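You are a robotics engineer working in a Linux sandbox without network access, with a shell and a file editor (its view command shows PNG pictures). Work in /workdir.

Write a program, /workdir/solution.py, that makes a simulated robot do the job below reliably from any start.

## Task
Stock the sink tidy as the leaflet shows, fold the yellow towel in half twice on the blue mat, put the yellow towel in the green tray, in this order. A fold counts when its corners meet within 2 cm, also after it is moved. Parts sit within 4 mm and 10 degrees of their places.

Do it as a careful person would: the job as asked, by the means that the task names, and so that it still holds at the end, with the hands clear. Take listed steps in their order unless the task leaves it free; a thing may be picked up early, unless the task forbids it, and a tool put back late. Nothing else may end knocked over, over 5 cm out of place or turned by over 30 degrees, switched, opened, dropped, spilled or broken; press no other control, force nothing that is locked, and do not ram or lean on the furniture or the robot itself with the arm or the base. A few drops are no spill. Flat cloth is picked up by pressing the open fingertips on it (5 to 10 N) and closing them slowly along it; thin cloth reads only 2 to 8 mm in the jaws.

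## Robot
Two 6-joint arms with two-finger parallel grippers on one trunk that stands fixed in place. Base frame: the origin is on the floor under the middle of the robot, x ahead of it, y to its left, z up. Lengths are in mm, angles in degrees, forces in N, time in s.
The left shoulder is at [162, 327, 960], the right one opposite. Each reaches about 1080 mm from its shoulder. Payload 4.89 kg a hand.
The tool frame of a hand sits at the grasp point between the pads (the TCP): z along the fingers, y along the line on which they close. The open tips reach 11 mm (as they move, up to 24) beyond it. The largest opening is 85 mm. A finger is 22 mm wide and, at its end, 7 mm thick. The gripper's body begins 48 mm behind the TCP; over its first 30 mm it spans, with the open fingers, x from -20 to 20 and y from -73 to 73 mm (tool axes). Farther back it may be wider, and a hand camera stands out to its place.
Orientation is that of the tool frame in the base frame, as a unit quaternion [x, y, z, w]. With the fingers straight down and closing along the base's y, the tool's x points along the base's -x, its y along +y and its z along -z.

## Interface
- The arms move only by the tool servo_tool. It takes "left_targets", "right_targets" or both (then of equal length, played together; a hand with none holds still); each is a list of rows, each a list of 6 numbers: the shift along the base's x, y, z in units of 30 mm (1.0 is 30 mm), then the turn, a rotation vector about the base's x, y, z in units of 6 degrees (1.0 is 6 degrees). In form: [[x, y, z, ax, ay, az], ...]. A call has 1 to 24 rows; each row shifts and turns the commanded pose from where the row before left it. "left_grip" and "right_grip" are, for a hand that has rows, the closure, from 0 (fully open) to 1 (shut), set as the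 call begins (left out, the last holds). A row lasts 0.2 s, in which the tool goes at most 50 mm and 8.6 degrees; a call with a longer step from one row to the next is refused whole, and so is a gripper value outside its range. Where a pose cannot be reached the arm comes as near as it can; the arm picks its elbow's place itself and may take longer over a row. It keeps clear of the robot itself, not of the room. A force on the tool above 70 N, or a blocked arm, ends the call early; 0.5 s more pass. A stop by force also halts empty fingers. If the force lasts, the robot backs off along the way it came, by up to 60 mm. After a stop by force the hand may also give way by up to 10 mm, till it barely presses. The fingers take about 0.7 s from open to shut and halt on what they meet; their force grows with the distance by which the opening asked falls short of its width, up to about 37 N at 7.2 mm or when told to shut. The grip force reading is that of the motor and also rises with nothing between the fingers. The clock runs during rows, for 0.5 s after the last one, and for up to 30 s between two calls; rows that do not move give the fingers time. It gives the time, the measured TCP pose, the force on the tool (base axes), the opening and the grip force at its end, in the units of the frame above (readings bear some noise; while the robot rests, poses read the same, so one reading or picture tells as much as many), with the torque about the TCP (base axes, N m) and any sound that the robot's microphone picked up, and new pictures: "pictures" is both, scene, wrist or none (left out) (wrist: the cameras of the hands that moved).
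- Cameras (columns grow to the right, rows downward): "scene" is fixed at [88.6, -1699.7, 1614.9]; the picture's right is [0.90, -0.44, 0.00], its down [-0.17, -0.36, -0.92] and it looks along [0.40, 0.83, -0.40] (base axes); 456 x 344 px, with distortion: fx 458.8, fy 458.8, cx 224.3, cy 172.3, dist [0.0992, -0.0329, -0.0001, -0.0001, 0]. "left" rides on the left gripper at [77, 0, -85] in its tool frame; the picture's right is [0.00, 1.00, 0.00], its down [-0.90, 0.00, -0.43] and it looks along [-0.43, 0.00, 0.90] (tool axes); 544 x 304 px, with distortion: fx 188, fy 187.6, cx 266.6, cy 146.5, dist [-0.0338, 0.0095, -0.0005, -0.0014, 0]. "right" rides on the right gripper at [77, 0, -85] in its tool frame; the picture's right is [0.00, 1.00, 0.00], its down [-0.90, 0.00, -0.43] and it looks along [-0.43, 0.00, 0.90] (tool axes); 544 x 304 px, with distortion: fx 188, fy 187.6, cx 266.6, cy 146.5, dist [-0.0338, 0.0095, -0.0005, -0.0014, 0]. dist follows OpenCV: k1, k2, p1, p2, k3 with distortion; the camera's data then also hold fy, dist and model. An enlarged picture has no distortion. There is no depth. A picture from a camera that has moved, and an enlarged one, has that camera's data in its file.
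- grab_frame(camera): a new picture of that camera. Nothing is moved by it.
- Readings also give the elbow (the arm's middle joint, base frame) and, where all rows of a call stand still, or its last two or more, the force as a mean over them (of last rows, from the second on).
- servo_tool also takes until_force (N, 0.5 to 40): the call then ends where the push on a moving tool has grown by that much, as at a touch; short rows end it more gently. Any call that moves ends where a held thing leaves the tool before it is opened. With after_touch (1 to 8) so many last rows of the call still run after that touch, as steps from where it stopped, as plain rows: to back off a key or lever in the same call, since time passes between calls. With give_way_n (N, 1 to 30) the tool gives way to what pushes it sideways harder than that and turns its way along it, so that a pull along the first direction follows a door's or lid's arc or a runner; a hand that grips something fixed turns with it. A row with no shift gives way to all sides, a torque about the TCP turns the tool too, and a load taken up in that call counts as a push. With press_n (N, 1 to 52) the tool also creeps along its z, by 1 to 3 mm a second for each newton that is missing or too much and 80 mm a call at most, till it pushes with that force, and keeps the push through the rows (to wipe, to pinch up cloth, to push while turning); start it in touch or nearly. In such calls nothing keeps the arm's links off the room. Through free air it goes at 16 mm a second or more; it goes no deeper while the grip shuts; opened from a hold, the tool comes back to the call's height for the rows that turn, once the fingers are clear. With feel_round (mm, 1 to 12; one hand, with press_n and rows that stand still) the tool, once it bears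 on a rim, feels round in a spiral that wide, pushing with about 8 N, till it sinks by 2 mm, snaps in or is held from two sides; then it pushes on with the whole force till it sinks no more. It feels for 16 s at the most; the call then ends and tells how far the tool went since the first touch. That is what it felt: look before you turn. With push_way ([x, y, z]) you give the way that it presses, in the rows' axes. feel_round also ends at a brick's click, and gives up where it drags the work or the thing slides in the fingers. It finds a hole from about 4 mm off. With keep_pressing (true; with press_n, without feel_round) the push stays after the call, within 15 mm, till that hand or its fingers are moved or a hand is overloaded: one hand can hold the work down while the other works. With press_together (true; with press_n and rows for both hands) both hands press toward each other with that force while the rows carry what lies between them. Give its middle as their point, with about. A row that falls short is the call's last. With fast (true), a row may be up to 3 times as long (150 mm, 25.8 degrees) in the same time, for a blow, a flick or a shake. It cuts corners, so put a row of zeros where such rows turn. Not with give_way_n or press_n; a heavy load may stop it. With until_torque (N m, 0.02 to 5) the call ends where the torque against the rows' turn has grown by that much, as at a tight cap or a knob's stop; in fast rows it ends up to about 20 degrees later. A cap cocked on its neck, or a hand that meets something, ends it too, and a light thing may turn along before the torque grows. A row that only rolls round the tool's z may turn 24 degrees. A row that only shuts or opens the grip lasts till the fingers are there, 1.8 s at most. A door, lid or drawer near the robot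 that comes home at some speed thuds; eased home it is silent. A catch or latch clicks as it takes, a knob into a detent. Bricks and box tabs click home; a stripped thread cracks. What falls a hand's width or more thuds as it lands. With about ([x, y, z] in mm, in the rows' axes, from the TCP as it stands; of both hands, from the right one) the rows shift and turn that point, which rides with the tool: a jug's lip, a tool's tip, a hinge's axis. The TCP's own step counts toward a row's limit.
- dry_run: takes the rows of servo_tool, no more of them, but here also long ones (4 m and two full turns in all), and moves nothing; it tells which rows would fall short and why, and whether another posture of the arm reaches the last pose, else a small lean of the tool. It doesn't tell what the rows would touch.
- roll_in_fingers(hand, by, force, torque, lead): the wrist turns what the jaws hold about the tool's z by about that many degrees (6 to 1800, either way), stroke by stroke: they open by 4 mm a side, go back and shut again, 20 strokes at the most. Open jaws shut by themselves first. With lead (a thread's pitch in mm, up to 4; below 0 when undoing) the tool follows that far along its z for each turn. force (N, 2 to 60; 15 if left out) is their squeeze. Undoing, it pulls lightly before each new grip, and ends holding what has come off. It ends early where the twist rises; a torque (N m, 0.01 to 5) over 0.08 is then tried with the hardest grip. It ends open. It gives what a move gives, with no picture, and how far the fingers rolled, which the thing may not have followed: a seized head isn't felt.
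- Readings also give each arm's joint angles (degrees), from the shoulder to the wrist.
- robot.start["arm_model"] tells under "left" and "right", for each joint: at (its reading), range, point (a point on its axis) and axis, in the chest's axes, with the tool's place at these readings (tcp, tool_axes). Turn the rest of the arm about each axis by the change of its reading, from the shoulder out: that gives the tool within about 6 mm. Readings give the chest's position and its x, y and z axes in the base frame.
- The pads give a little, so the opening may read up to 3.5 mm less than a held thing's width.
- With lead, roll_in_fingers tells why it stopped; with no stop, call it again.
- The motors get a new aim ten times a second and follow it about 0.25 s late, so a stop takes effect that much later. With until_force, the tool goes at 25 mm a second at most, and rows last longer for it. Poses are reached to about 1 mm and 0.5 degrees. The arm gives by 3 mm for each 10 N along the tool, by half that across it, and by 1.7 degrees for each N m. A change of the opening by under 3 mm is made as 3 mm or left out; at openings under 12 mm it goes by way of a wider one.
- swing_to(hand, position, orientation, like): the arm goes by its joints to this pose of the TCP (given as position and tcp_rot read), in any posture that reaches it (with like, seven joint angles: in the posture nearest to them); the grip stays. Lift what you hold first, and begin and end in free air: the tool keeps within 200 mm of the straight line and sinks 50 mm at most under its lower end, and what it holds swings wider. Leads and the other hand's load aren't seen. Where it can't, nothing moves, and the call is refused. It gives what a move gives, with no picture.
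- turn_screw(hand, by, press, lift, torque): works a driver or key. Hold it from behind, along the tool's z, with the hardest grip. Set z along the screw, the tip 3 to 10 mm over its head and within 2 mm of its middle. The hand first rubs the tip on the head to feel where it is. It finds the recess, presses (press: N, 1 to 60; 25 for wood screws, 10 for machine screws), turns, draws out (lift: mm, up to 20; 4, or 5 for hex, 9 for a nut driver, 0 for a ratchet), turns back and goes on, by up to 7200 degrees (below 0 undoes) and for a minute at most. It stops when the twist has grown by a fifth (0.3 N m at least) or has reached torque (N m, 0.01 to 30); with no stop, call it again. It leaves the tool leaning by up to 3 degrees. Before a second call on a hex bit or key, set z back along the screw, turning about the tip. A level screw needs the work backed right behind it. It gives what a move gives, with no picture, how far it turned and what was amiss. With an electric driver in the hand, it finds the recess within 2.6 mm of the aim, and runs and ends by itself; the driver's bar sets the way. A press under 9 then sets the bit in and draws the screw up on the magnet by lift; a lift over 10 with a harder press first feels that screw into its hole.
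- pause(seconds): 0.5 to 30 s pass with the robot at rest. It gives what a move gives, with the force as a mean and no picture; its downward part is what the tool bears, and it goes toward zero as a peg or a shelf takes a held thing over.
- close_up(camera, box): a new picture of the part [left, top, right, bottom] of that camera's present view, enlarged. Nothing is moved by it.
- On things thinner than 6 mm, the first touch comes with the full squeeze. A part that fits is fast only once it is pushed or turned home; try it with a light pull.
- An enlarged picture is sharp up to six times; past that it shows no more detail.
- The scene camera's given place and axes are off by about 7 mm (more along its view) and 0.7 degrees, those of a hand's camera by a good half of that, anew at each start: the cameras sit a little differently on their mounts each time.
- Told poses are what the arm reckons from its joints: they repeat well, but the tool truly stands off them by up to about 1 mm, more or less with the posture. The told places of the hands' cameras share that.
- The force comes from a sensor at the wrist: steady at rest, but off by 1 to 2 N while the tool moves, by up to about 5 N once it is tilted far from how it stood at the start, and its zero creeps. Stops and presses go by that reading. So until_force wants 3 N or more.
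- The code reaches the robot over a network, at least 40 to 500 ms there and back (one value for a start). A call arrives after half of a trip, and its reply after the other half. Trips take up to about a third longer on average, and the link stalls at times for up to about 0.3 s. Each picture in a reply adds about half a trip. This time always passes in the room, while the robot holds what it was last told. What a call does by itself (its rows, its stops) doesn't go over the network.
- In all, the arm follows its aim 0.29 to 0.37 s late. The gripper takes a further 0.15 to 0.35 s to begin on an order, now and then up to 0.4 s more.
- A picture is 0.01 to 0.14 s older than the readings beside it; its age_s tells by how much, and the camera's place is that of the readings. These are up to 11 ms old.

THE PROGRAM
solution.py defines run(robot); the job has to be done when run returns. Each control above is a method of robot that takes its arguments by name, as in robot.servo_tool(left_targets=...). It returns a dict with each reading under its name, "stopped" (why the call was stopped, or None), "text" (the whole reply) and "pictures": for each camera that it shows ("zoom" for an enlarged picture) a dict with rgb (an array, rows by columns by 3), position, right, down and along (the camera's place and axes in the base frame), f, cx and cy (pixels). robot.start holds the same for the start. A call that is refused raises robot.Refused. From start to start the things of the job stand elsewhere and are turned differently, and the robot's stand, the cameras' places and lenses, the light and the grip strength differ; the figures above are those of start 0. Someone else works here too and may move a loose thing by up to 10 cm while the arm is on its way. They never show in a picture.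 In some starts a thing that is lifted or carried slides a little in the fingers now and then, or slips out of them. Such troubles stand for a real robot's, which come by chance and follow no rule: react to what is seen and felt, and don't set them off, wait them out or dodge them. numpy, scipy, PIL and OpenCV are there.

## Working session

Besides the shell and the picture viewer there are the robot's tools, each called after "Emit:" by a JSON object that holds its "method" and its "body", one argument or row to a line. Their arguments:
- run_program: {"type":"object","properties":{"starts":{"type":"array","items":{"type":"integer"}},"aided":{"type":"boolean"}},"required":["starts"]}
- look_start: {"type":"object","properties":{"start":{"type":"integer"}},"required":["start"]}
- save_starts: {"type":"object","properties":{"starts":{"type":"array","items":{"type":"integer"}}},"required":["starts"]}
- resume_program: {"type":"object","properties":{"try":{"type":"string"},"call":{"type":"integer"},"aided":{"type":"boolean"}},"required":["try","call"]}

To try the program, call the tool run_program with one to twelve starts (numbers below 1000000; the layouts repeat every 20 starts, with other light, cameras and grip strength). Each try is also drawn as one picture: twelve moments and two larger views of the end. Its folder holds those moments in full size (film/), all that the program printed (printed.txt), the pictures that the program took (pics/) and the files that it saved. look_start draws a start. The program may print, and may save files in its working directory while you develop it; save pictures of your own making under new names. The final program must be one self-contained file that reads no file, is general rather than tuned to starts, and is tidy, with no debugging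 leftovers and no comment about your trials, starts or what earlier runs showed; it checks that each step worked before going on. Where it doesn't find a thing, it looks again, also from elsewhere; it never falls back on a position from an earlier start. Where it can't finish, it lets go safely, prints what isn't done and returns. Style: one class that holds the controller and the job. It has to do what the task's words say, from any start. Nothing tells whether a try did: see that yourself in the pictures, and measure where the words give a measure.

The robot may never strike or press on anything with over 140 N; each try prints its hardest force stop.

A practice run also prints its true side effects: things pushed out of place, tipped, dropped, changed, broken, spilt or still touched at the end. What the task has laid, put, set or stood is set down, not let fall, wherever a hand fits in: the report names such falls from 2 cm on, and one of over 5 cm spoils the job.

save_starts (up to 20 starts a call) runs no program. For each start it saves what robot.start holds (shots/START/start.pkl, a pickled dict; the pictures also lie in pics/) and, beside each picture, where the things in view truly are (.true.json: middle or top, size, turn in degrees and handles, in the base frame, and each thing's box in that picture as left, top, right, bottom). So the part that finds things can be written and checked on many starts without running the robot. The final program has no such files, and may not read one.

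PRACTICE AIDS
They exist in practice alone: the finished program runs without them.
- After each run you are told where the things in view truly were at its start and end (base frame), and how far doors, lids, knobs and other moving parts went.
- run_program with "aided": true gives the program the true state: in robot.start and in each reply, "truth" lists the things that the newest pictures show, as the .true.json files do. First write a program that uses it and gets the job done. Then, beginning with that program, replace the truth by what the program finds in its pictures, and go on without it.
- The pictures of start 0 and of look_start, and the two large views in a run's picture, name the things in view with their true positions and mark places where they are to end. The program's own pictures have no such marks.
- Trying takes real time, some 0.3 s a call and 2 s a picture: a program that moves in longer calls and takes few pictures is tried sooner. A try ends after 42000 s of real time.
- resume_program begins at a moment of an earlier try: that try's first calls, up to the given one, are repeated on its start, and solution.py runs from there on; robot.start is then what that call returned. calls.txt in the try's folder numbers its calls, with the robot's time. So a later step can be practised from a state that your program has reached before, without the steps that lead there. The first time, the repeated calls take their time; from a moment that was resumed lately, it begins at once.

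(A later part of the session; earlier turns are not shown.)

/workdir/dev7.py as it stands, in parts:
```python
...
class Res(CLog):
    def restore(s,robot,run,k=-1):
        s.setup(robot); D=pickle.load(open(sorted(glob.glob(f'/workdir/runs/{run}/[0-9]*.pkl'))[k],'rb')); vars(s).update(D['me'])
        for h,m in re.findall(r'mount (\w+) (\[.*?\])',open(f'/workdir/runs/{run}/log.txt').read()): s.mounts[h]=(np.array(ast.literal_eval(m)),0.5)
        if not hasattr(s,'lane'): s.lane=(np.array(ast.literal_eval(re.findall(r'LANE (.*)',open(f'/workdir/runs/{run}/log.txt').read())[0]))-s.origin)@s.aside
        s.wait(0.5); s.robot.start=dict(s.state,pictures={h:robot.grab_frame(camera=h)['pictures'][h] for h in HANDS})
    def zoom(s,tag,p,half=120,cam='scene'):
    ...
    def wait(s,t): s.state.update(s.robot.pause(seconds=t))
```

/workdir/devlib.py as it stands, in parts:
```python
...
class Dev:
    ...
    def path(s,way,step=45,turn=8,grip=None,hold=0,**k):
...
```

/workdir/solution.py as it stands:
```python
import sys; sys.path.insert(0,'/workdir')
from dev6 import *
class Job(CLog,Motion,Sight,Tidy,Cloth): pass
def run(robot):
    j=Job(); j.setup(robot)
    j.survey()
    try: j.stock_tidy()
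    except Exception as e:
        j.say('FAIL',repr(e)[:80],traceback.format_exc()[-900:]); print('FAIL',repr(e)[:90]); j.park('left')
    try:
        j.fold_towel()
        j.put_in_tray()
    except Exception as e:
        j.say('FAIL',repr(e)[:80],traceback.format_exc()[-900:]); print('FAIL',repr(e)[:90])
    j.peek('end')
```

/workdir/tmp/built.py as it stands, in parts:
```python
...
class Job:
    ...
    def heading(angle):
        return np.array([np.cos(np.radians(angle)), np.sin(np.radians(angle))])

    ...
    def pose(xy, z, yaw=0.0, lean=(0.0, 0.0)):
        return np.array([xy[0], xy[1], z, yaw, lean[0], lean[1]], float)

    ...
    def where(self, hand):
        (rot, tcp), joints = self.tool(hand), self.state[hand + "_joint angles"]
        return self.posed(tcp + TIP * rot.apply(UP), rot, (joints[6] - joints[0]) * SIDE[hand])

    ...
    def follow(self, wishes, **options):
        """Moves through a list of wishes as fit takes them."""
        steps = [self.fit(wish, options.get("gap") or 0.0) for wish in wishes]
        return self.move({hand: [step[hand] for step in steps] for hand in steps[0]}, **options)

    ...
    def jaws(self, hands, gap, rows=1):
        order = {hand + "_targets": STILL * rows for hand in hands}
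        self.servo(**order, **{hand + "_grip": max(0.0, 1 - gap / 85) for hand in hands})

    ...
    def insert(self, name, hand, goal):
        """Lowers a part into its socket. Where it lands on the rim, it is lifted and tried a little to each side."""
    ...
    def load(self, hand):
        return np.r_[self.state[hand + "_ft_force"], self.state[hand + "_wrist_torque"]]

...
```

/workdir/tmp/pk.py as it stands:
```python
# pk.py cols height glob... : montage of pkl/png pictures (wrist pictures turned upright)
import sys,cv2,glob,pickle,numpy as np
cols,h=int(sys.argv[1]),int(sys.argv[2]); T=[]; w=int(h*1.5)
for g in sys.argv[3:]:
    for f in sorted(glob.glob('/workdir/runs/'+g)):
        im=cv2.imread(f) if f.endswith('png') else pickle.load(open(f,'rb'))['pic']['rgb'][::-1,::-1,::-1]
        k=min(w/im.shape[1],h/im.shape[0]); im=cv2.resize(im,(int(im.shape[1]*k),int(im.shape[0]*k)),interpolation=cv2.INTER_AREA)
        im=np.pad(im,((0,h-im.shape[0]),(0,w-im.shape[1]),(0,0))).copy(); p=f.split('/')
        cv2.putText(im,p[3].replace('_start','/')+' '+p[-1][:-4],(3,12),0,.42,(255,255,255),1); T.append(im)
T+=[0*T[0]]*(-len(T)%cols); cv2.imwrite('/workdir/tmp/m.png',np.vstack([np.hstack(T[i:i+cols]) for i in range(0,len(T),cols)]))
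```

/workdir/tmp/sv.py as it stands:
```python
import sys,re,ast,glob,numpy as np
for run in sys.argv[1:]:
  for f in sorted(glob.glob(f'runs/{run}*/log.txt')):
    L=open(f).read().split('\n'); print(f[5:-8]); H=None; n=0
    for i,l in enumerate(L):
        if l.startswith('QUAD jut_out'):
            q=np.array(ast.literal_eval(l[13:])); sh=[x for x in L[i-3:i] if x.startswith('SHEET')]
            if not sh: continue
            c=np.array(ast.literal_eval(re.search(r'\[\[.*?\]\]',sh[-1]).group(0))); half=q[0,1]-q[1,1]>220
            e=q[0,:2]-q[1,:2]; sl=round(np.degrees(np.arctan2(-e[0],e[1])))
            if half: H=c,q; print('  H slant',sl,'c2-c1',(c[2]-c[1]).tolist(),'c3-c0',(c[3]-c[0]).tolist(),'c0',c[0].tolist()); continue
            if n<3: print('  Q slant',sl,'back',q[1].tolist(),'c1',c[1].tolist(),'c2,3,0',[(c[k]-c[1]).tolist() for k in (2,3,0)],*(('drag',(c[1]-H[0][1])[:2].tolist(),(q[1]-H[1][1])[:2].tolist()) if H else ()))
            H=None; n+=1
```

```bash
cd /workdir && awk '/^FAIL/{n++} n>=1' runs/067_start404/log.txt | grep -vE "^ pic|press|File|^    " | cut -c1-220 | tail -22; grep -n "short" runs/067_start404/calls.txt | cut -c1-400 | head
```

```text
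  mv travel 467.4 {'r': [934, -153, 792, 171, 4, -2]} [('r', [61, 16])] ap 61 err [0.3] gap [38.0, 42.5] 
  mv pinch 468.8 {'r': [934, -153, 760, 171, 4, -2]} [('r', [45, 22])] ap 49 err [0.6] gap [38.0, 42.5] 
  mv pinch 469.9 {'r': [934, -153, 742, 171, 4, -2]} [('r', [41, 24])] ap 40 err [0.3] gap [38.0, 42.5] 
  mv pinch 477.5 {'r': [932, -171, 746, 171, 3, -6]} [('r', [42, 25])] ap 41 err [3.9] gap [38.0, 2.5] 
PINCH (1, 42) {'r': ([312, 7, 1], [171, 3, -6], 2.5)} t 477.5 call 283
  jaws 0 [(1.5, 42.6)]
  mv follow 483.5 {'l': [896, -65, 1160, -45, 31, -18], 'r': [896, -290, 1160, 90, 16, 2]} [('l', [48, 15]), ('r', [42, 19])] ap 37 err [0.8, 1.8] gap [1.5, 2.0] 
   ! 487.2 stopped in row 15 (left hand): the force on the tool changed by as muc []
  mv stretch 487.2 {'l': [896, 12, 1160, -45, 31, -18]} [('l', [273, 13])] ap 177 err [21.9] gap [1.5, 2.0] stopped in row 15 (left hand): the force
PEEK taut [[271, 171, 414], [275, -123, 415], [268, -68, 35], [275, 189, 83]] 0.07
TAUT 279 [-2.4, 2.0] [(0, [6, -1, 1]), (1, [12, 0, 1])]
  mv follow 488.9 {'l': [896, -43, 1112, -45, 28, -16], 'r': [896, -313, 1157, 90, 16, 2]} [('l', [247, 29]), ('r', [267, 27])] ap 228 err [0.9, 0.6] gap [1.5, 2.0] 
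PEEK lay_forward_hang [[271, 139, 368], [275, -147, 414], [275, -164, 34], [272, 110, 34]] 0.08
HELD [('r', 1, [12, 0, 2]), ('l', 0, [6, -1, 0])] t 488.9 call 289
  mv follow 492.4 {'l': [651, -43, 935, -45, 0, 0], 'r': [651, -313, 980, 90, 0, 0]} [('l', [173, 15]), ('r', [249, 20])] ap 183 err [0.5, 0.6] gap [1.5, 2.0] 
  mv follow 494.5 {'l': [693, -43, 764, -45, 0, 0], 'r': [693, -313, 764, 90, 0, 0]} [('l', [36, 130]), ('r', [79, 247])] ap 181 err [16.1, 0.6] gap [1.5, 2.0] fell short
PEEK layoff [[69, 138, 39], [71, -146, 22], [248, -171, 0], [245, 120, 12]] 0.55
  mv follow 498.5 {'l': [897, -44, 1157, -45, 31, -17], 'r': [895, -312, 1157, 90, 16, 2]} [('l', [48, 25]), ('r', [79, 32])] ap 180 err [16.9, 0.9] gap [1.5, 2.0] fell short
FAIL Trouble('a move ended early: fell short') ^^^^^^^^^^^^^^^^^^^^^^^^^^^^^^^^^^^^^^^^^^^^^^^^^^^^^^^^^^^^^^^^^^^^^^^^^
motion.Trouble: a move ended early: fell short

PEEK end [[270, 139, 396], [274, -146, 413], [258, -121, 30], [288, 160, 62]] 0.09
```

```bash
cd /workdir && tail -8 runs/067_start404/calls.txt | cut -c1-330; grep -h "fell short" runs/06*/log.txt | cut -c1-200 | head -20; python3 tmp/pk.py 2 400 '067_start404/060*png' '067_start404/061*png'
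```

```text
287 487.3 s close_up
288 488.9 s servo_tool
289 489.0 s close_up
290 492.4 s servo_tool
291 494.5 s servo_tool
292 494.6 s grab_frame
293 498.5 s servo_tool
294 498.6 s grab_frame
  mv travel 28.4 {'r': [936, 1, 824, 175, 16, -3]} [('r', [100, 6])] ap -31 err [289.3] gap [38.0, 38.0] fell short
FAIL Trouble('a move ended early: fell short') ution.py", line 9, in run
motion.Trouble: a move ended early: fell short
  mv travel 264.2 {'r': [430, -470, 1090, 0, 0, 0]} [('r', [144, 32])] ap -6 err [295.3] gap [28.4, 28.0] fell short
FAIL Trouble('a move ended early: fell short') e.co_name,[I([*s.wf(p)[0],min(r[2][k],99)]) for k,p in r[1].items()]); return r
motion.Trouble: a move ended early: fell short
  mv travel 363.2 {'r': [430, -470, 1090, 0, 0, 0]} [('r', [76, 103])] ap -3 err [440.1] gap [27.5, 28.3] fell short
FAIL Trouble('a move ended early: fell short') e.co_name,[I([*s.wf(p)[0],min(r[2][k],99)]) for k,p in r[1].items()]); return r
motion.Trouble: a move ended early: fell short
  mv travel 236.0 {'r': [430, -470, 1090, 0, 0, 0]} [('r', [123, 92])] ap -2 err [264.9] gap [27.7, 28.1] fell short
FAIL Trouble('a move ended early: fell short') e.co_name,[I([*s.wf(p)[0],min(r[2][k],99)]) for k,p in r[1].items()]); return r
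motion.Trouble: a move ended early: fell short
  mv scoop 382.4 {'r': [816, -247, 721, 51, -40, 33]} [('r', [-22, -53])] ap 462 err [95.6] gap [28.0, 72.4] fell short
FAIL Trouble('a move ended early: fell short') Traceback (most recent call last):
motion.Trouble: a move ended early: fell short
  mv pinch 320.1 {'l': [847, 182, 759, 90, -1, 0], 'r': [848, -98, 759, -90, -1, 0]} [('l', [-17, 95]), ('r', [48, 64])] ap 72 err [19.2, 1.1] gap [46.8, 42.0] fell short
FAIL Trouble('a move ended early: fell short')  in flatten
motion.Trouble: a move ended early: fell short
  mv follow 494.5 {'l': [693, -43, 764, -45, 0, 0], 'r': [693, -313, 764, 90, 0, 0]} [('l', [36, 130]), ('r', [79, 247])] ap 181 err [16.1, 0.6] gap [1.5, 2.0] fell short
LAYOFF ^^^^^^^^^^^^^^^^^^^^^^^^^^^^^^^^^^^^^^^^^^^^^^^^^   File "/workdir/src/motion.py", line 238, in must     raise Trouble("a move ended early: " + stopped) motion.Trouble: a move ended early: fell
```

View /workdir/tmp/m.png

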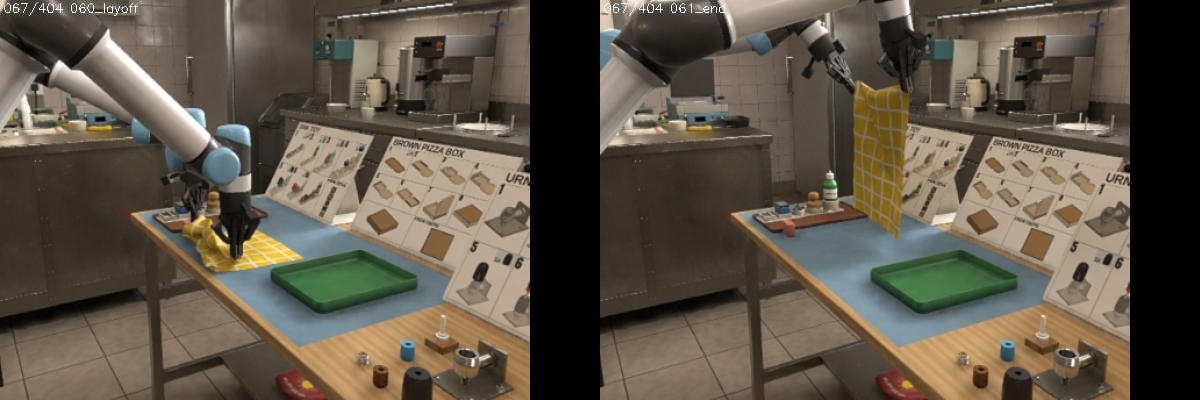

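```bash
cd /workdir && for f in runs/066*/log.txt runs/065*/log.txt; do echo -n "${f:5:12} "; grep -E "SHOT scoop" $f | head -1 | sed 's/.*\]\] \[(/[(/; s/ t .*//' | tr '\n' ' '; python3 tmp/sv.py ${f:5:12} | grep -m1 drag | sed 's/back.*c2,3,0//' ; echo; done | grep -v '^$' | cut -c1-200; diff <(sed -n '/def fold_twice/,/def plan_carry/p' tmp/cloth_N5.py) <(sed -n '/def fold_twice/,/def plan_carry/p' src/cloth.py)
```

```text
066_start380 [('l', 0, [0, 0, -29]), ('l', 3, [3, 0, -25])] 2.6 [-28, 105, 24]   Q slant 12  [[-1, -4, 2], [3, -8, 10], [3, -6, 11]] drag [4, -5] [4, -10]
066_start381 [('l', 0, [2, 0, -24]), ('l', 3, [4, -1, -19])] 2.9 [-27, 112, 25]   Q slant 10  [[-5, -2, 2], [-2, -6, 10], [-4, -4, 10]] drag [3, -4] [4, -8]
066_start383 [('r', 0, [1, -1, -22]), ('r', 3, [1, 0, -16])] 2.4 [-27, 109, 25]   Q slant 7  [[-1, -5, 2], [11, -11, 8], [8, -11, 10]] drag [2, -4] [-5, -8]
066_start385 [('l', 3, [-2, 41, -6])] 0.0 [-38, 105, 25] 
066_start386 [('r', 0, [14, -10, -28]), ('r', 3, [13, 5, -28])] 1.7 [-38, 107, 25]   Q slant 11  [[-2, -3, 2], [17, 3, 13], [6, -1, 14]] drag [0, -1] [3, -8]
066_start387 [('l', 0, [3, 1, -23]), ('l', 3, [3, 0, -19])] 2.9 [-33, 107, 24]   Q slant 11  [[-2, -3, 2], [0, -4, 9], [-3, -3, 10]] drag [5, -6] [4, -11]
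066_start388 [('l', 0, [-1, 0, -28]), ('l', 3, [2, -1, -27])] 2.4 [-32, 101, 25]   Q slant 11  [[-1, -3, 2], [5, -8, 11], [4, -8, 13]] drag [4, 0] [4, -5]
066_start389 [('l', 0, [2, 1, -24]), ('l', 3, [2, -1, -19])] 2.7 [-29, 113, 25]   Q slant 12  [[-1, -2, 2], [5, 0, 9], [0, 0, 9]] drag [5, -4] [4, -1]
066_start391 [('l', 0, [-4, 0, -19]), ('l', 3, [0, -1, -15])] 2.4 [-20, 91, 25]   Q slant 10  [[0, -2, 9], [-4, 3, 14], [-2, 2, 16]] drag [0, -1] [5, -8]
066_start393 [('l', 0, [11, 1, -23]), ('l', 3, [10, 0, -24])] 2.7 [-26, 114, 24]   Q slant 11  [[-4, 1, 2], [-5, -1, 9], [-7, 2, 9]] drag [5, -6] [4, -1]
066_start395 [('l', 0, [0, 0, -30]), ('l', 3, [2, -1, -23])] 2.3 [-28, 102, 24]   Q slant 13  [[-1, -4, 2], [6, -6, 11], [3, -5, 11]] drag [5, -6] [3, -4]
066_start398 [('r', 0, [-2, 0, -26]), ('r', 3, [-3, 1, -20])] 2.7 [-28, 110, 25]   Q slant 11  [[-1, -5, 2], [1, -2, 9], [-1, -3, 11]] drag [3, -5] [7, -11]
065_start362 [('l', 0, [4, 0, -24]), ('l', 3, [5, -1, -26])] 2.4 [-32, 108, 24]   Q slant 12  [[-7, -2, 2], [0, -1, 9], [-3, 2, 9]] drag [7, -7] [2, 0]
065_start363 [('r', 0, [0, -1, -21]), ('r', 3, [-3, 0, -15])] 2.4 [-27, 108, 25]   Q slant 7  [[-3, -5, 2], [4, -4, 8], [2, -3, 10]] drag [3, -7] [-2, -9]
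065_start364 [('l', 0, [-7, 0, -24]), ('l', 3, [-2, 0, -16])] 2.5 [-33, 107, 25]   Q slant 11  [[-4, -5, 3], [-2, -3, 13], [-2, -1, 14]] drag [2, -11] [2, -16]
065_start365 
065_start366 [('r', 0, [1, 0, -28]), ('r', 3, [0, 0, -25])] 2.3 [-27, 104, 25]   Q slant 11  [[-2, -3, 2], [2, -6, 9], [1, -6, 11]] drag [3, -4] [4, -10]
065_start368 
065_start371 [('l', 0, [6, 1, -27]), ('l', 3, [3, 0, -27])] 2.9 [-26, 108, 25]   Q slant 15  [[-2, -1, 4], [7, -5, 34], [-7, -6, 10]] drag [15, -10] [7, 14]
065_start372 [('l', 0, [3, 0, -23]), ('l', 3, [3, 0, -19])] 2.5 [-28, 107, 24]   Q slant 11  [[-2, -3, 2], [-4, -1, 9], [-6, -1, 11]] drag [8, -5] [7, -8]
065_start373 [('l', 0, [0, 1, -27]), ('l', 3, [1, 0, -19])] 3.2 [-30, 110, 25]   Q slant 13  [[-2, -3, 2], [4, 0, 10], [3, 2, 11]] drag [5, -8] [4, -2]
065_start375 
065_start378 [('r', 0, [-15, 0, -27]), ('r', 3, [-17, 0, -22])] 2.2 [-27, 114, 25]   Q slant 5  [[-3, -6, 2], [2, -1, 10], [-1, 0, 10]] drag [2, -4] [2, -5]
065_start379 [('l', 0, [8, 2, -26]), ('l', 3, [2, -1, -18])] 12.5 [-26, 111, 25]   Q slant 14  [[1, -4, 1], [9, -15, 14], [-3, -4, 12]] drag [7, -9] [8, -11]
5,16c5,19
<         front = "right" if self.back[1] > 0.5 else "left"
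<         rear = OTHER[front]
<         corners = self.jut_out(rear, self.spot(60, 20), 1, WIDTH + 8)
<         held, far = ({front: corners[-1, j], rear: corners[1, j]} for j in (1, -1))
<         way = self.facing(held, -self.aside)[2]
<         along = self.unit(held[rear] - held[front])
<         yaws = {hand: self.near_turn(self.bearing(way) + 90, self.azimuth(hand, held[hand]), 180) for hand in HANDS}
<         self.park(rear)
<         spot = held[front] + 42 * way + 14 * along
<         plans = {skew: self.scoop_poses(held[front], spot, self.bearing(way) + skew, yaws[front] + skew, 56) for skew in (0, 10, 20, 30)}
<         skew = min(plans, key=lambda skew: skew / 2 + self.scoop_cost(front, plans[skew], 56))
<         self.scoop(front, plans[skew], 56)
---
>         front, rear = self.near, OTHER[self.near]
>         for jut in JUTS:
>             corners = self.jut_out(rear, self.spot(60, 20), 1, WIDTH + 8, jut)
>             held, far = ({front: corners[-1, j], rear: corners[1, j]} for j in (1, -1))
>             way = self.facing(held, -self.aside)[2]
>             along = self.unit(held[rear] - held[front])
>             yaws = {hand: self.near_turn(self.bearing(way) + 90, self.azimuth(hand, held[hand]), 180) for hand in HANDS}
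>             self.park(rear)
>             spot = held[front] + 42 * way + 14 * along
>             plans = {skew: self.scoop_poses(held[front], spot, self.bearing(way) + skew, yaws[front] + skew, 56) for skew in (0, 10, 20, 30)}
>             skew = min(plans, key=lambda skew: skew / 2 + self.scoop_cost(front, plans[skew], 56))
>             if self.scoop(front, plans[skew], 56, 2):
>                 break
>         else:
>             raise Trouble("the towel's open corner was not gripped")
27c30
<         offsets = {front: np.array([29, 7]), rear: np.array([kind[1] - 11, -20])}
---
>         offsets = {front: np.array([27, 11]), rear: np.array([kind[1] - 11, -20])}
```

```bash
cd /workdir && for s in 385 395 416 417 410; do ls runs/067_start$s | grep -E "scoop|find_quad" | tr '\n' ' '; echo; done
```

```text
032_find_quadr.pkl 037_find_quadr.pkl 038_scoop.png 040_find_quadr.pkl 041_find_quadr.pkl 042_find_quadr.pkl 044_scoop.png 047_find_quadr.pkl 
033_find_quadr.pkl 038_find_quadr.pkl 039_scoop.png 041_find_quadr.pkl 042_find_quadr.pkl 043_find_quadr.pkl 044_find_quadr.pkl 045_find_quadr.pkl 
036_find_quadr.pkl 041_find_quadr.pkl 042_scoop.png 044_find_quadr.pkl 045_find_quadr.pkl 046_find_quadr.pkl 047_find_quadr.pkl 048_find_quadr.pkl 050_scoop.png 053_find_quadr.pkl 
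035_find_quadr.pkl 040_find_quadr.pkl 041_scoop.png 043_find_quadr.pkl 044_find_quadr.pkl 045_find_quadr.pkl 046_find_quadr.pkl 047_find_quadr.pkl 
032_find_quadr.pkl 037_find_quadr.pkl 038_scoop.png 040_find_quadr.pkl 041_find_quadr.pkl 043_scoop.png 046_find_quadr.pkl 
```

```bash
cd /workdir && python3 tmp/pk.py 3 330 '067_start385/038*png' '067_start385/040*pkl' '067_start395/039*png' '067_start395/041*pkl' '067_start416/042*png' '067_start416/044*pkl' '067_start417/041*png' '067_start417/043*pkl' '067_start410/040*pkl'
```

```text
(no output)
```

View /workdir/tmp/m.png

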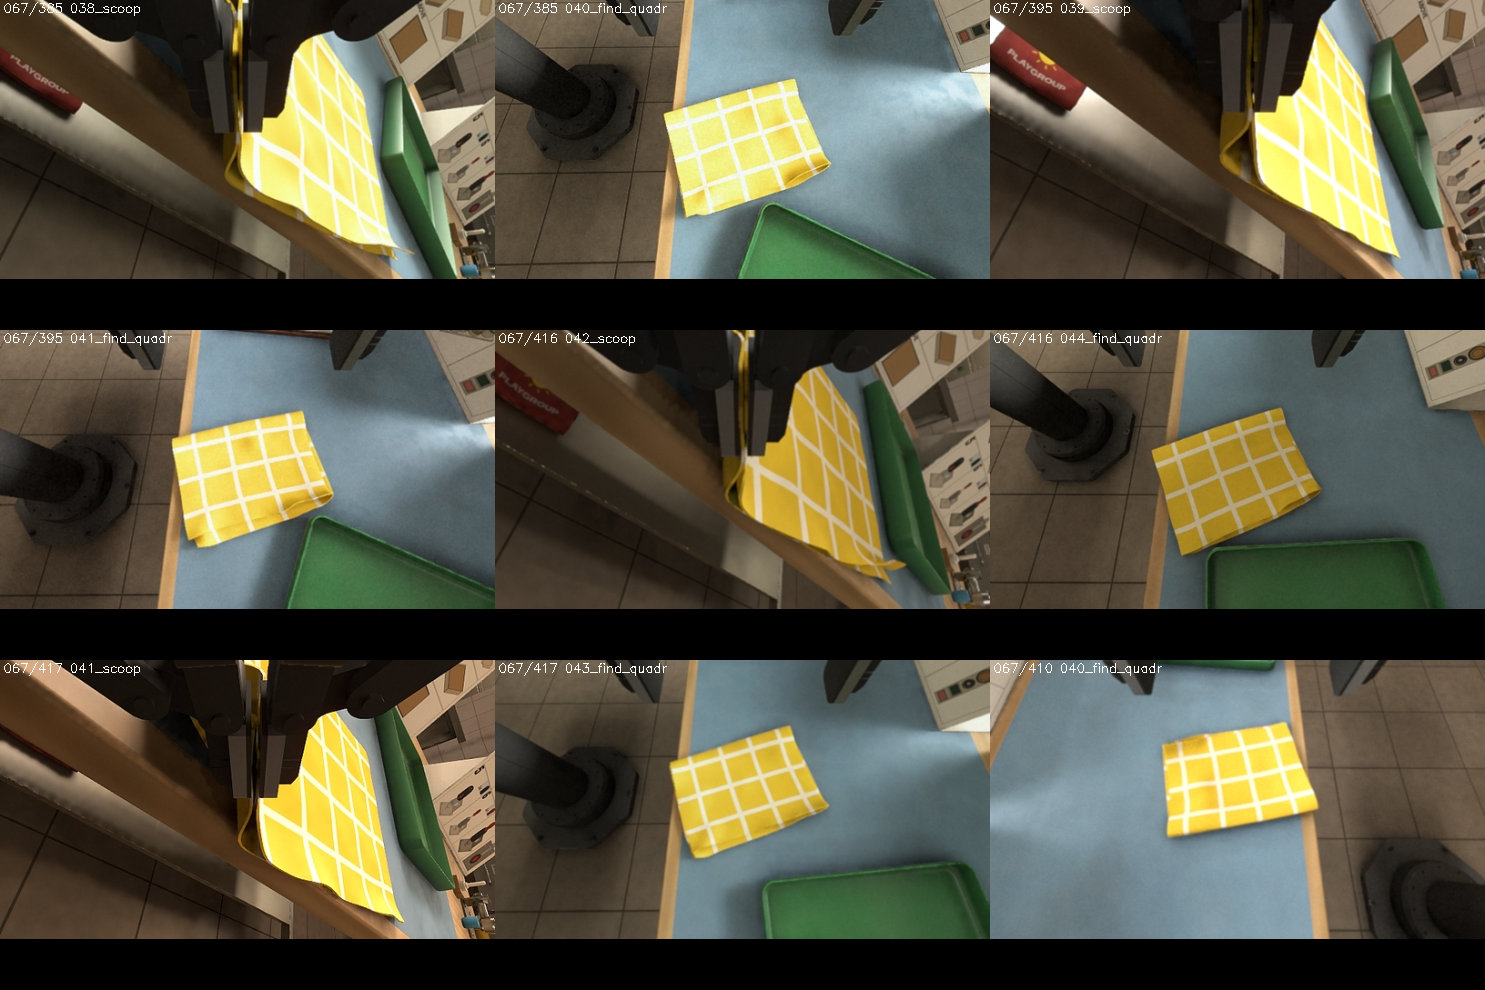

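```bash
cd /workdir && cat dev7.py; for s in 416 417 385; do grep -nE " (313.1|315.1|366.7|369.0|292.1|294.2) s" runs/067_start$s/calls.txt; done; awk '/^TAIL/{n++} n>=1' runs/067_start402/log.txt | grep -vE "^ pic" | head -12 | cut -c1-200
```

```text
"""helpers for resumed cloth experiments"""
from dev6 import *
import glob,re,ast
class Res(CLog):
    def restore(s,robot,run,k=-1):
        s.setup(robot); D=pickle.load(open(sorted(glob.glob(f'/workdir/runs/{run}/[0-9]*.pkl'))[k],'rb')); vars(s).update(D['me'])
        for h,m in re.findall(r'mount (\w+) (\[.*?\])',open(f'/workdir/runs/{run}/log.txt').read()): s.mounts[h]=(np.array(ast.literal_eval(m)),0.5)
        if not hasattr(s,'lane'): s.lane=(np.array(ast.literal_eval(re.findall(r'LANE (.*)',open(f'/workdir/runs/{run}/log.txt').read())[0]))-s.origin)@s.aside
        s.wait(0.5); s.robot.start=dict(s.state,pictures={h:robot.grab_frame(camera=h)['pictures'][h] for h in HANDS})
    def zoom(s,tag,p,half=120,cam='scene'):
        if cam=='scene':
            if not hasattr(s,'scene'): s.scene=s.robot.grab_frame(camera='scene')['pictures']['scene']
            u=s.project(s.scene,np.array(p,float)); r=half*s.scene['f']/np.linalg.norm(np.array(p)-s.scene['position'])
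            z=s.robot.close_up(camera='scene',box=[int(u[0]-r),int(u[1]-r*.75),int(u[0]+r),int(u[1]+r*.75)])['pictures']['zoom']
        else: z=Sight.look(s,cam,s.ring(p[2],half)+[*p[:2],0])
        s.k+=1; cv2.imwrite(f'{s.k:03d}_{tag}.png',z['rgb'][:,:,::-1]); c=s.corners()
        if c is not None: s.say('ZOOM',tag,I(s.wf(c)),s.op,'t',s.state['t'],'call',s.calls); print(tag,I(s.wf(c)),s.state['t'],s.calls)
        return c
    def wait(s,t): s.state.update(s.robot.pause(seconds=t))
165:165 292.1 s close_up
177:177 313.1 s servo_tool
178:178 315.1 s servo_tool
206:206 366.7 s servo_tool
174:174 366.7 s servo_tool
175:175 369.0 s servo_tool
162:162 292.1 s servo_tool
163:163 294.2 s servo_tool
TAIL {'r': [6, -140], 'l': [-48, 145]} 4.3 ahead [7, 3] [[-44, 147, -3], [10, -142, 8]]
  mv follow 387.9 {'l': [643, 10, 795, 101, 0, 0], 'r': [696, -243, 795, -79, 0, 1]} [('l', [110, 149]), ('r', [55, 220])] ap 52 err [0.4, 0.7] gap [2.4, 2.4] 
  mv follow 390.2 {'l': [603, 2, 753, 101, 0, 0], 'r': [656, -251, 753, -79, 0, 1]} [('l', [68, 143]), ('r', [37, 263])] ap 51 err [0.5, 0.3] gap [2.4, 2.4] 
  jaws 28 [(28.5, 0.1), (28.5, 0.1)]
  mv follow 395.2 {'l': [564, -5, 830, 101, 0, 0], 'r': [616, -258, 830, -79, 0, 1]} [('l', [68, 137]), ('r', [35, 279])] ap 52 err [0.3, 0.7] gap [28.5, 28.5] 
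  mv travel 399.1 {'l': [430, 470, 1090, 0, 0, 0]} [('l', [145, 136])] ap 51 err [0.9] gap [28.5, 28.5] 
  mv travel 401.7 {'r': [679, -90, 1000, -90, 0, 0]} [('r', [81, 154])] ap 378 err [0.9] gap [28.5, 85.1] 
   mount right [-1.2, 4.2, 0.7, 0.5] 0.49 0.46
SHEET find_quad [[-49, 147, -6], [-6, -142, 9], [47, -138, 3], [4, 140, 21]] 0.5 d12,d03 53 60 spread 301 t 401.7 call 194
QUAD jut_out [[152, 179, 2], [193, -116, 2], [-47, 149, 2], [-5, -148, 11]]
  mv travel 407.2 {'r': [430, -470, 1090, 0, 0, 0]} [('r', [290, 155])] ap 332 err [1.1] gap [28.5, 85.1] 
  mv travel 411.1 {'l': [575, 17, 809, 8, 7, -52]} [('l', [60, 350])] ap 331 err [0.4] gap [56.3, 85.1] 
```

```bash
cd /workdir && grep -nE " (387.9|390.2) s" runs/067_start402/calls.txt; cat > tmp/exp_rel.py <<'E'
import sys; sys.path.insert(0,'/workdir')
from dev7 import *
import json
class Job(Res,Motion,Sight,Tidy,Cloth): pass
def run(robot):
    V=json.load(open('/workdir/tmp/var.json')); j=Job()
    fs=sorted(glob.glob(f'/workdir/runs/{V["run"]}/[0-9]*.pkl')); j.restore(robot,V['run'],[i for i,f in enumerate(fs) if int(f.split('/')[-1][:3])<=V['pic']][-1])
    way=j.heading(V['way']); now={h:j.where(h) for h in HANDS}; base={h:j.pose(q[:2],TABLE,q[3]) for h,q in now.items()}
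    at=j.where(V.get('at','left'))[:3]+[*way*20,0]
    j.zoom('start',at,V.get('half',90))
    for st in V['steps']:
        if st[0]=='jaws': j.jaws(HANDS,st[1]); gap=st[1]
        elif st[0]=='zoom': j.zoom('z',at,V.get('half',90))
        elif st[0]=='wait': j.wait(st[1])
        else: j.follow([{h:(q+[*way*a,u,0,0,0],None) for h,q in base.items()} for a,u in st[1]],step=st[0],gap=gap)
    j.zoom('end',at,V.get('half',90))
E
cp tmp/exp_rel.py solution.py; cat > tmp/var.json <<'E'
{"run":"067_start416","pic":43,"way":-80,"steps":[["jaws",28],["zoom"],[15,[[10,13]]],["zoom"],[15,[[22,13]]],["zoom"],[15,[[38,13]]],["zoom"],[15,[[48,50],[48,90]]]]}
E
```

```text
187:187 387.9 s servo_tool
188:188 390.2 s servo_tool
```

Emit:
{"method": "resume_program", "body": {
  "try": "067_start416",
  "call": 178,
  "aided": true
}}

```text
start 416: the program ran to its end; ended at 326 s after 15 calls; force stops 0; side effects: none; picture: runs/068_start416/film.png
truly, at the start (base frame, mm): white sink tidy middle [842.0, 25.0, 762.0], turned -79.0 degrees; small dish soap bottle middle [950.0, 138.0, 808.0], turned -79.0 degrees; wooden palm brush middle [873.0, 124.0, 775.0], turned 101.0 degrees; black sink stopper middle [801.0, 110.0, 760.0], turned 101.0 degrees; blue scouring block middle [740.0, 99.0, 765.0], turned -79.0 degrees; pink soap bar middle [686.0, 89.0, 764.0], turned -79.0 degrees; yellow towel middle [837.0, -277.0, 760.0], its own corners [[784.0, -205.0, 743.0], [948.0, -194.0, 742.0], [913.0, -283.0, 767.0], [742.0, -361.0, 741.0]], 25% lying open; linen tray top [815.0, -530.0, 744.0], turned -87.0 degrees; small brown tray middle [832.0, 74.0, 746.0], turned -79.0 degrees
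truly, at the end (base frame, mm): white sink tidy middle [842.0, 25.0, 762.0], turned -79.0 degrees; small dish soap bottle middle [950.0, 44.0, 815.0], turned -79.0 degrees; wooden palm brush middle [887.0, 33.0, 782.0], turned 102.0 degrees; black sink stopper middle [830.0, 22.0, 767.0], turned 100.0 degrees; blue scouring block middle [779.0, 14.0, 772.0], turned -79.0 degrees; pink soap bar middle [729.0, 2.0, 771.0], turned -79.0 degrees; yellow towel middle [709.0, -342.0, 745.0], its own corners [[645.0, -442.0, 759.0], [642.0, -438.0, 741.0], [642.0, -441.0, 743.0], [644.0, -439.0, 756.0]], 26% lying open; blue mat top [860.0, -265.0, 740.0], turned -90.0 degrees; linen tray top [815.0, -530.0, 744.0], turned -87.0 degrees; green tray middle [815.0, -530.0, 754.0], turned -87.0 degrees; pizza box leaflet middle [1219.0, -470.0, 873.0], turned -90.0 degrees
truly, parts that move: brown pizza box lid flap turns from 90 (shut) to 0 (open) degrees: 0 at the start, 0 to 0 on the way, 0 at the end; brown pizza box left lid wing turns from 90 (shut) to 0 (open) degrees: 0 at the start, 0 to 0 on the way, 0 at the end; brown pizza box lid turns from 90 (shut) to 0 (open) degrees: 0 at the start, 0 to 0 on the way, 0 at the end; brown pizza box right lid wing turns from 90 (shut) to 0 (open) degrees: 0 at the start, 0 to 0 on the way, 0 at the end
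start [[5, -111, 38], [12, -151, 0], [11, -154, 2], [6, -118, 22]] 316.3 3
z [[4, -121, 35], [8, -142, 0], [7, -145, 2], [5, -122, 27]] 318.3 5
z [[10, -134, 30], [13, -150, 0], [12, -153, 2], [11, -136, 22]] 319.5 7
z [[16, -148, 29], [18, -161, 0], [17, -164, 2], [16, -149, 21]] 321.6 9
z [[21, -165, 28], [24, -177, 0], [24, -180, 2], [22, -166, 20]] 323.9 11
end [[27, -181, 18], [24, -177, 0], [24, -180, 2], [26, -178, 15]] 326.1 13
```

```bash
cd /workdir && python3 tmp/pk.py 3 330 '068_start416/0*png'
```

```text
(no output)
```

View /workdir/tmp/m.png

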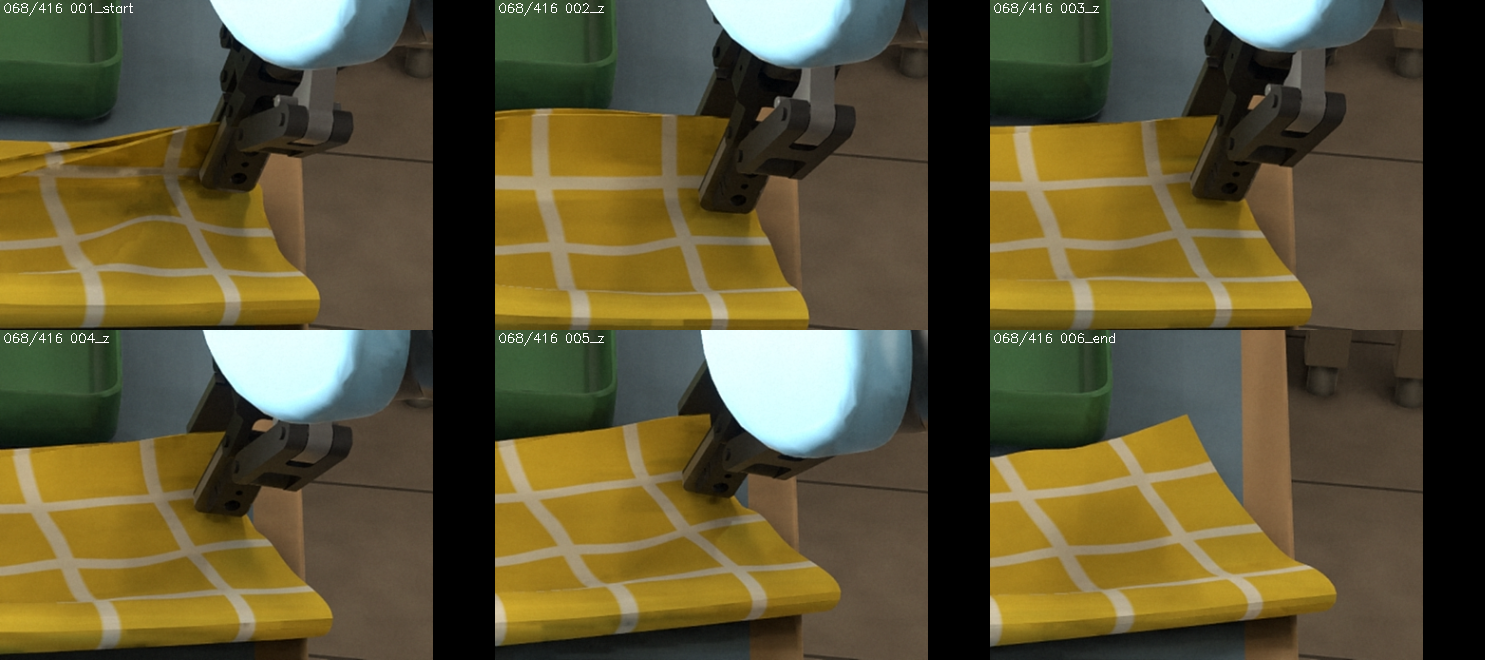

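```bash
cd /workdir && cat > tmp/var.json <<'E'
{"run":"067_start416","pic":43,"way":-80,"steps":[["jaws",28],[15,[[2,22]]],["zoom"],[15,[[22,22]]],["zoom"],[15,[[38,20]]],["zoom"],[15,[[48,50],[48,90]]]]}
E
```

```text
(no output)
```

Emit:
{"method": "resume_program", "body": {
  "try": "067_start416",
  "call": 178,
  "aided": true
}}

```text
start 416: the program ran to its end; ended at 325 s after 14 calls; force stops 0; side effects: none; picture: runs/069_start416/film.png
truly, at the start (base frame, mm): white sink tidy middle [842.0, 25.0, 762.0], turned -79.0 degrees; small dish soap bottle middle [950.0, 138.0, 808.0], turned -79.0 degrees; wooden palm brush middle [873.0, 124.0, 775.0], turned 101.0 degrees; black sink stopper middle [801.0, 110.0, 760.0], turned 101.0 degrees; blue scouring block middle [740.0, 99.0, 765.0], turned -79.0 degrees; pink soap bar middle [686.0, 89.0, 764.0], turned -79.0 degrees; yellow towel middle [837.0, -277.0, 760.0], its own corners [[784.0, -205.0, 743.0], [948.0, -194.0, 742.0], [913.0, -283.0, 767.0], [742.0, -361.0, 741.0]], 25% lying open; linen tray top [815.0, -530.0, 744.0], turned -87.0 degrees; small brown tray middle [832.0, 74.0, 746.0], turned -79.0 degrees
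truly, at the end (base frame, mm): white sink tidy middle [842.0, 25.0, 762.0], turned -79.0 degrees; small dish soap bottle middle [950.0, 44.0, 815.0], turned -79.0 degrees; wooden palm brush middle [887.0, 33.0, 782.0], turned 102.0 degrees; black sink stopper middle [830.0, 22.0, 767.0], turned 100.0 degrees; blue scouring block middle [779.0, 14.0, 772.0], turned -79.0 degrees; pink soap bar middle [729.0, 2.0, 771.0], turned -79.0 degrees; yellow towel middle [712.0, -325.0, 745.0], its own corners [[628.0, -411.0, 753.0], [626.0, -404.0, 741.0], [625.0, -407.0, 743.0], [629.0, -409.0, 750.0]], 26% lying open; blue mat top [860.0, -265.0, 740.0], turned -90.0 degrees; linen tray top [815.0, -530.0, 744.0], turned -87.0 degrees; green tray middle [815.0, -530.0, 754.0], turned -87.0 degrees; pizza box leaflet middle [1219.0, -470.0, 873.0], turned -90.0 degrees
start [[5, -111, 38], [12, -151, 0], [11, -154, 2], [6, -118, 22]] 316.3 3
z [[13, -126, 40], [8, -143, 2], [7, -146, 4], [11, -126, 31]] 319.4 6
z [[10, -149, 18], [8, -143, 0], [7, -146, 2], [11, -145, 15]] 320.7 8
z [[9, -151, 9], [8, -143, 0], [7, -147, 2], [10, -150, 7]] 322.2 10
end [[10, -150, 12], [8, -143, 0], [7, -146, 2], [11, -148, 9]] 324.4 12
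```

```bash
cd /workdir && ls runs/067_start402 | sed -n '38,56p' | tr '\n' ' '; awk '/^QUAD flatten/{n++} n>=1' runs/067_start402/log.txt | grep -E "QUAD|END|PINCH|TAIL|SHEET" | head -12 | cut -c1-210
```

```text
038_calibrater.pkl 039_find_quadr.pkl 040_take_edgel.pkl 041_take_edger.pkl 042_sight_tailr.pkl 043_sight_taill.pkl 044_calibrater.pkl 045_find_quadr.pkl 046_scoop.png 047_calibrater.pkl 048_find_quadr.pkl 049_scoop.png 050_calibrater.pkl 051_find_quadr.pkl 052_scoop.png 053_fold_twicer.pkl 054_calibrater.pkl 055_find_quadr.pkl 056_calibrater.pkl QUAD flatten [[261, 123, 11], [245, -168, 2], [53, 142, 11], [-3, -138, 7]]
END take_edge l ([260, 125], 11) [(3, [-12, -11, 13])]
END take_edge r ([246, -168], 2) [(2, [2, -2, 0])]
PINCH (1, 42) {'l': ([226, 108, 0], [87, -5, 0], 2.4), 'r': ([213, -149, 0], [-93, -5, 1], 2.4)} t 366.1 call 179
TAIL {'r': [6, -140], 'l': [-48, 145]} 4.3 ahead [7, 3] [[-44, 147, -3], [10, -142, 8]]
SHEET find_quad [[-49, 147, -6], [-6, -142, 9], [47, -138, 3], [4, 140, 21]] 0.5 d12,d03 53 60 spread 301 t 401.7 call 194
QUAD jut_out [[152, 179, 2], [193, -116, 2], [-47, 149, 2], [-5, -148, 11]]
SHEET find_quad [[-47, 145, -10], [-6, -142, 9], [47, -138, 3], [8, 142, 20]] 0.5 d12,d03 53 63 spread 298 t 432.9 call 206
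QUAD jut_out [[152, 179, 2], [192, -116, 2], [-47, 149, 6], [-5, -148, 11]]
SHEET find_quad [[-46, 144, -12], [-6, -142, 9], [47, -138, 3], [8, 142, 20]] 0.5 d12,d03 53 63 spread 297 t 463.8 call 218
QUAD jut_out [[152, 179, 2], [192, -116, 2], [-47, 149, 7], [-5, -148, 11]]
END fold_twice r ([151, 179], 1) []
```

```bash
cd /workdir && python3 tmp/pk.py 3 330 '067_start402/040*pkl' '067_start402/041*pkl' '067_start402/045*pkl' '067_start402/046*png' '067_start402/042*pkl' '067_start402/043*pkl'
```

```text
(no output)
```

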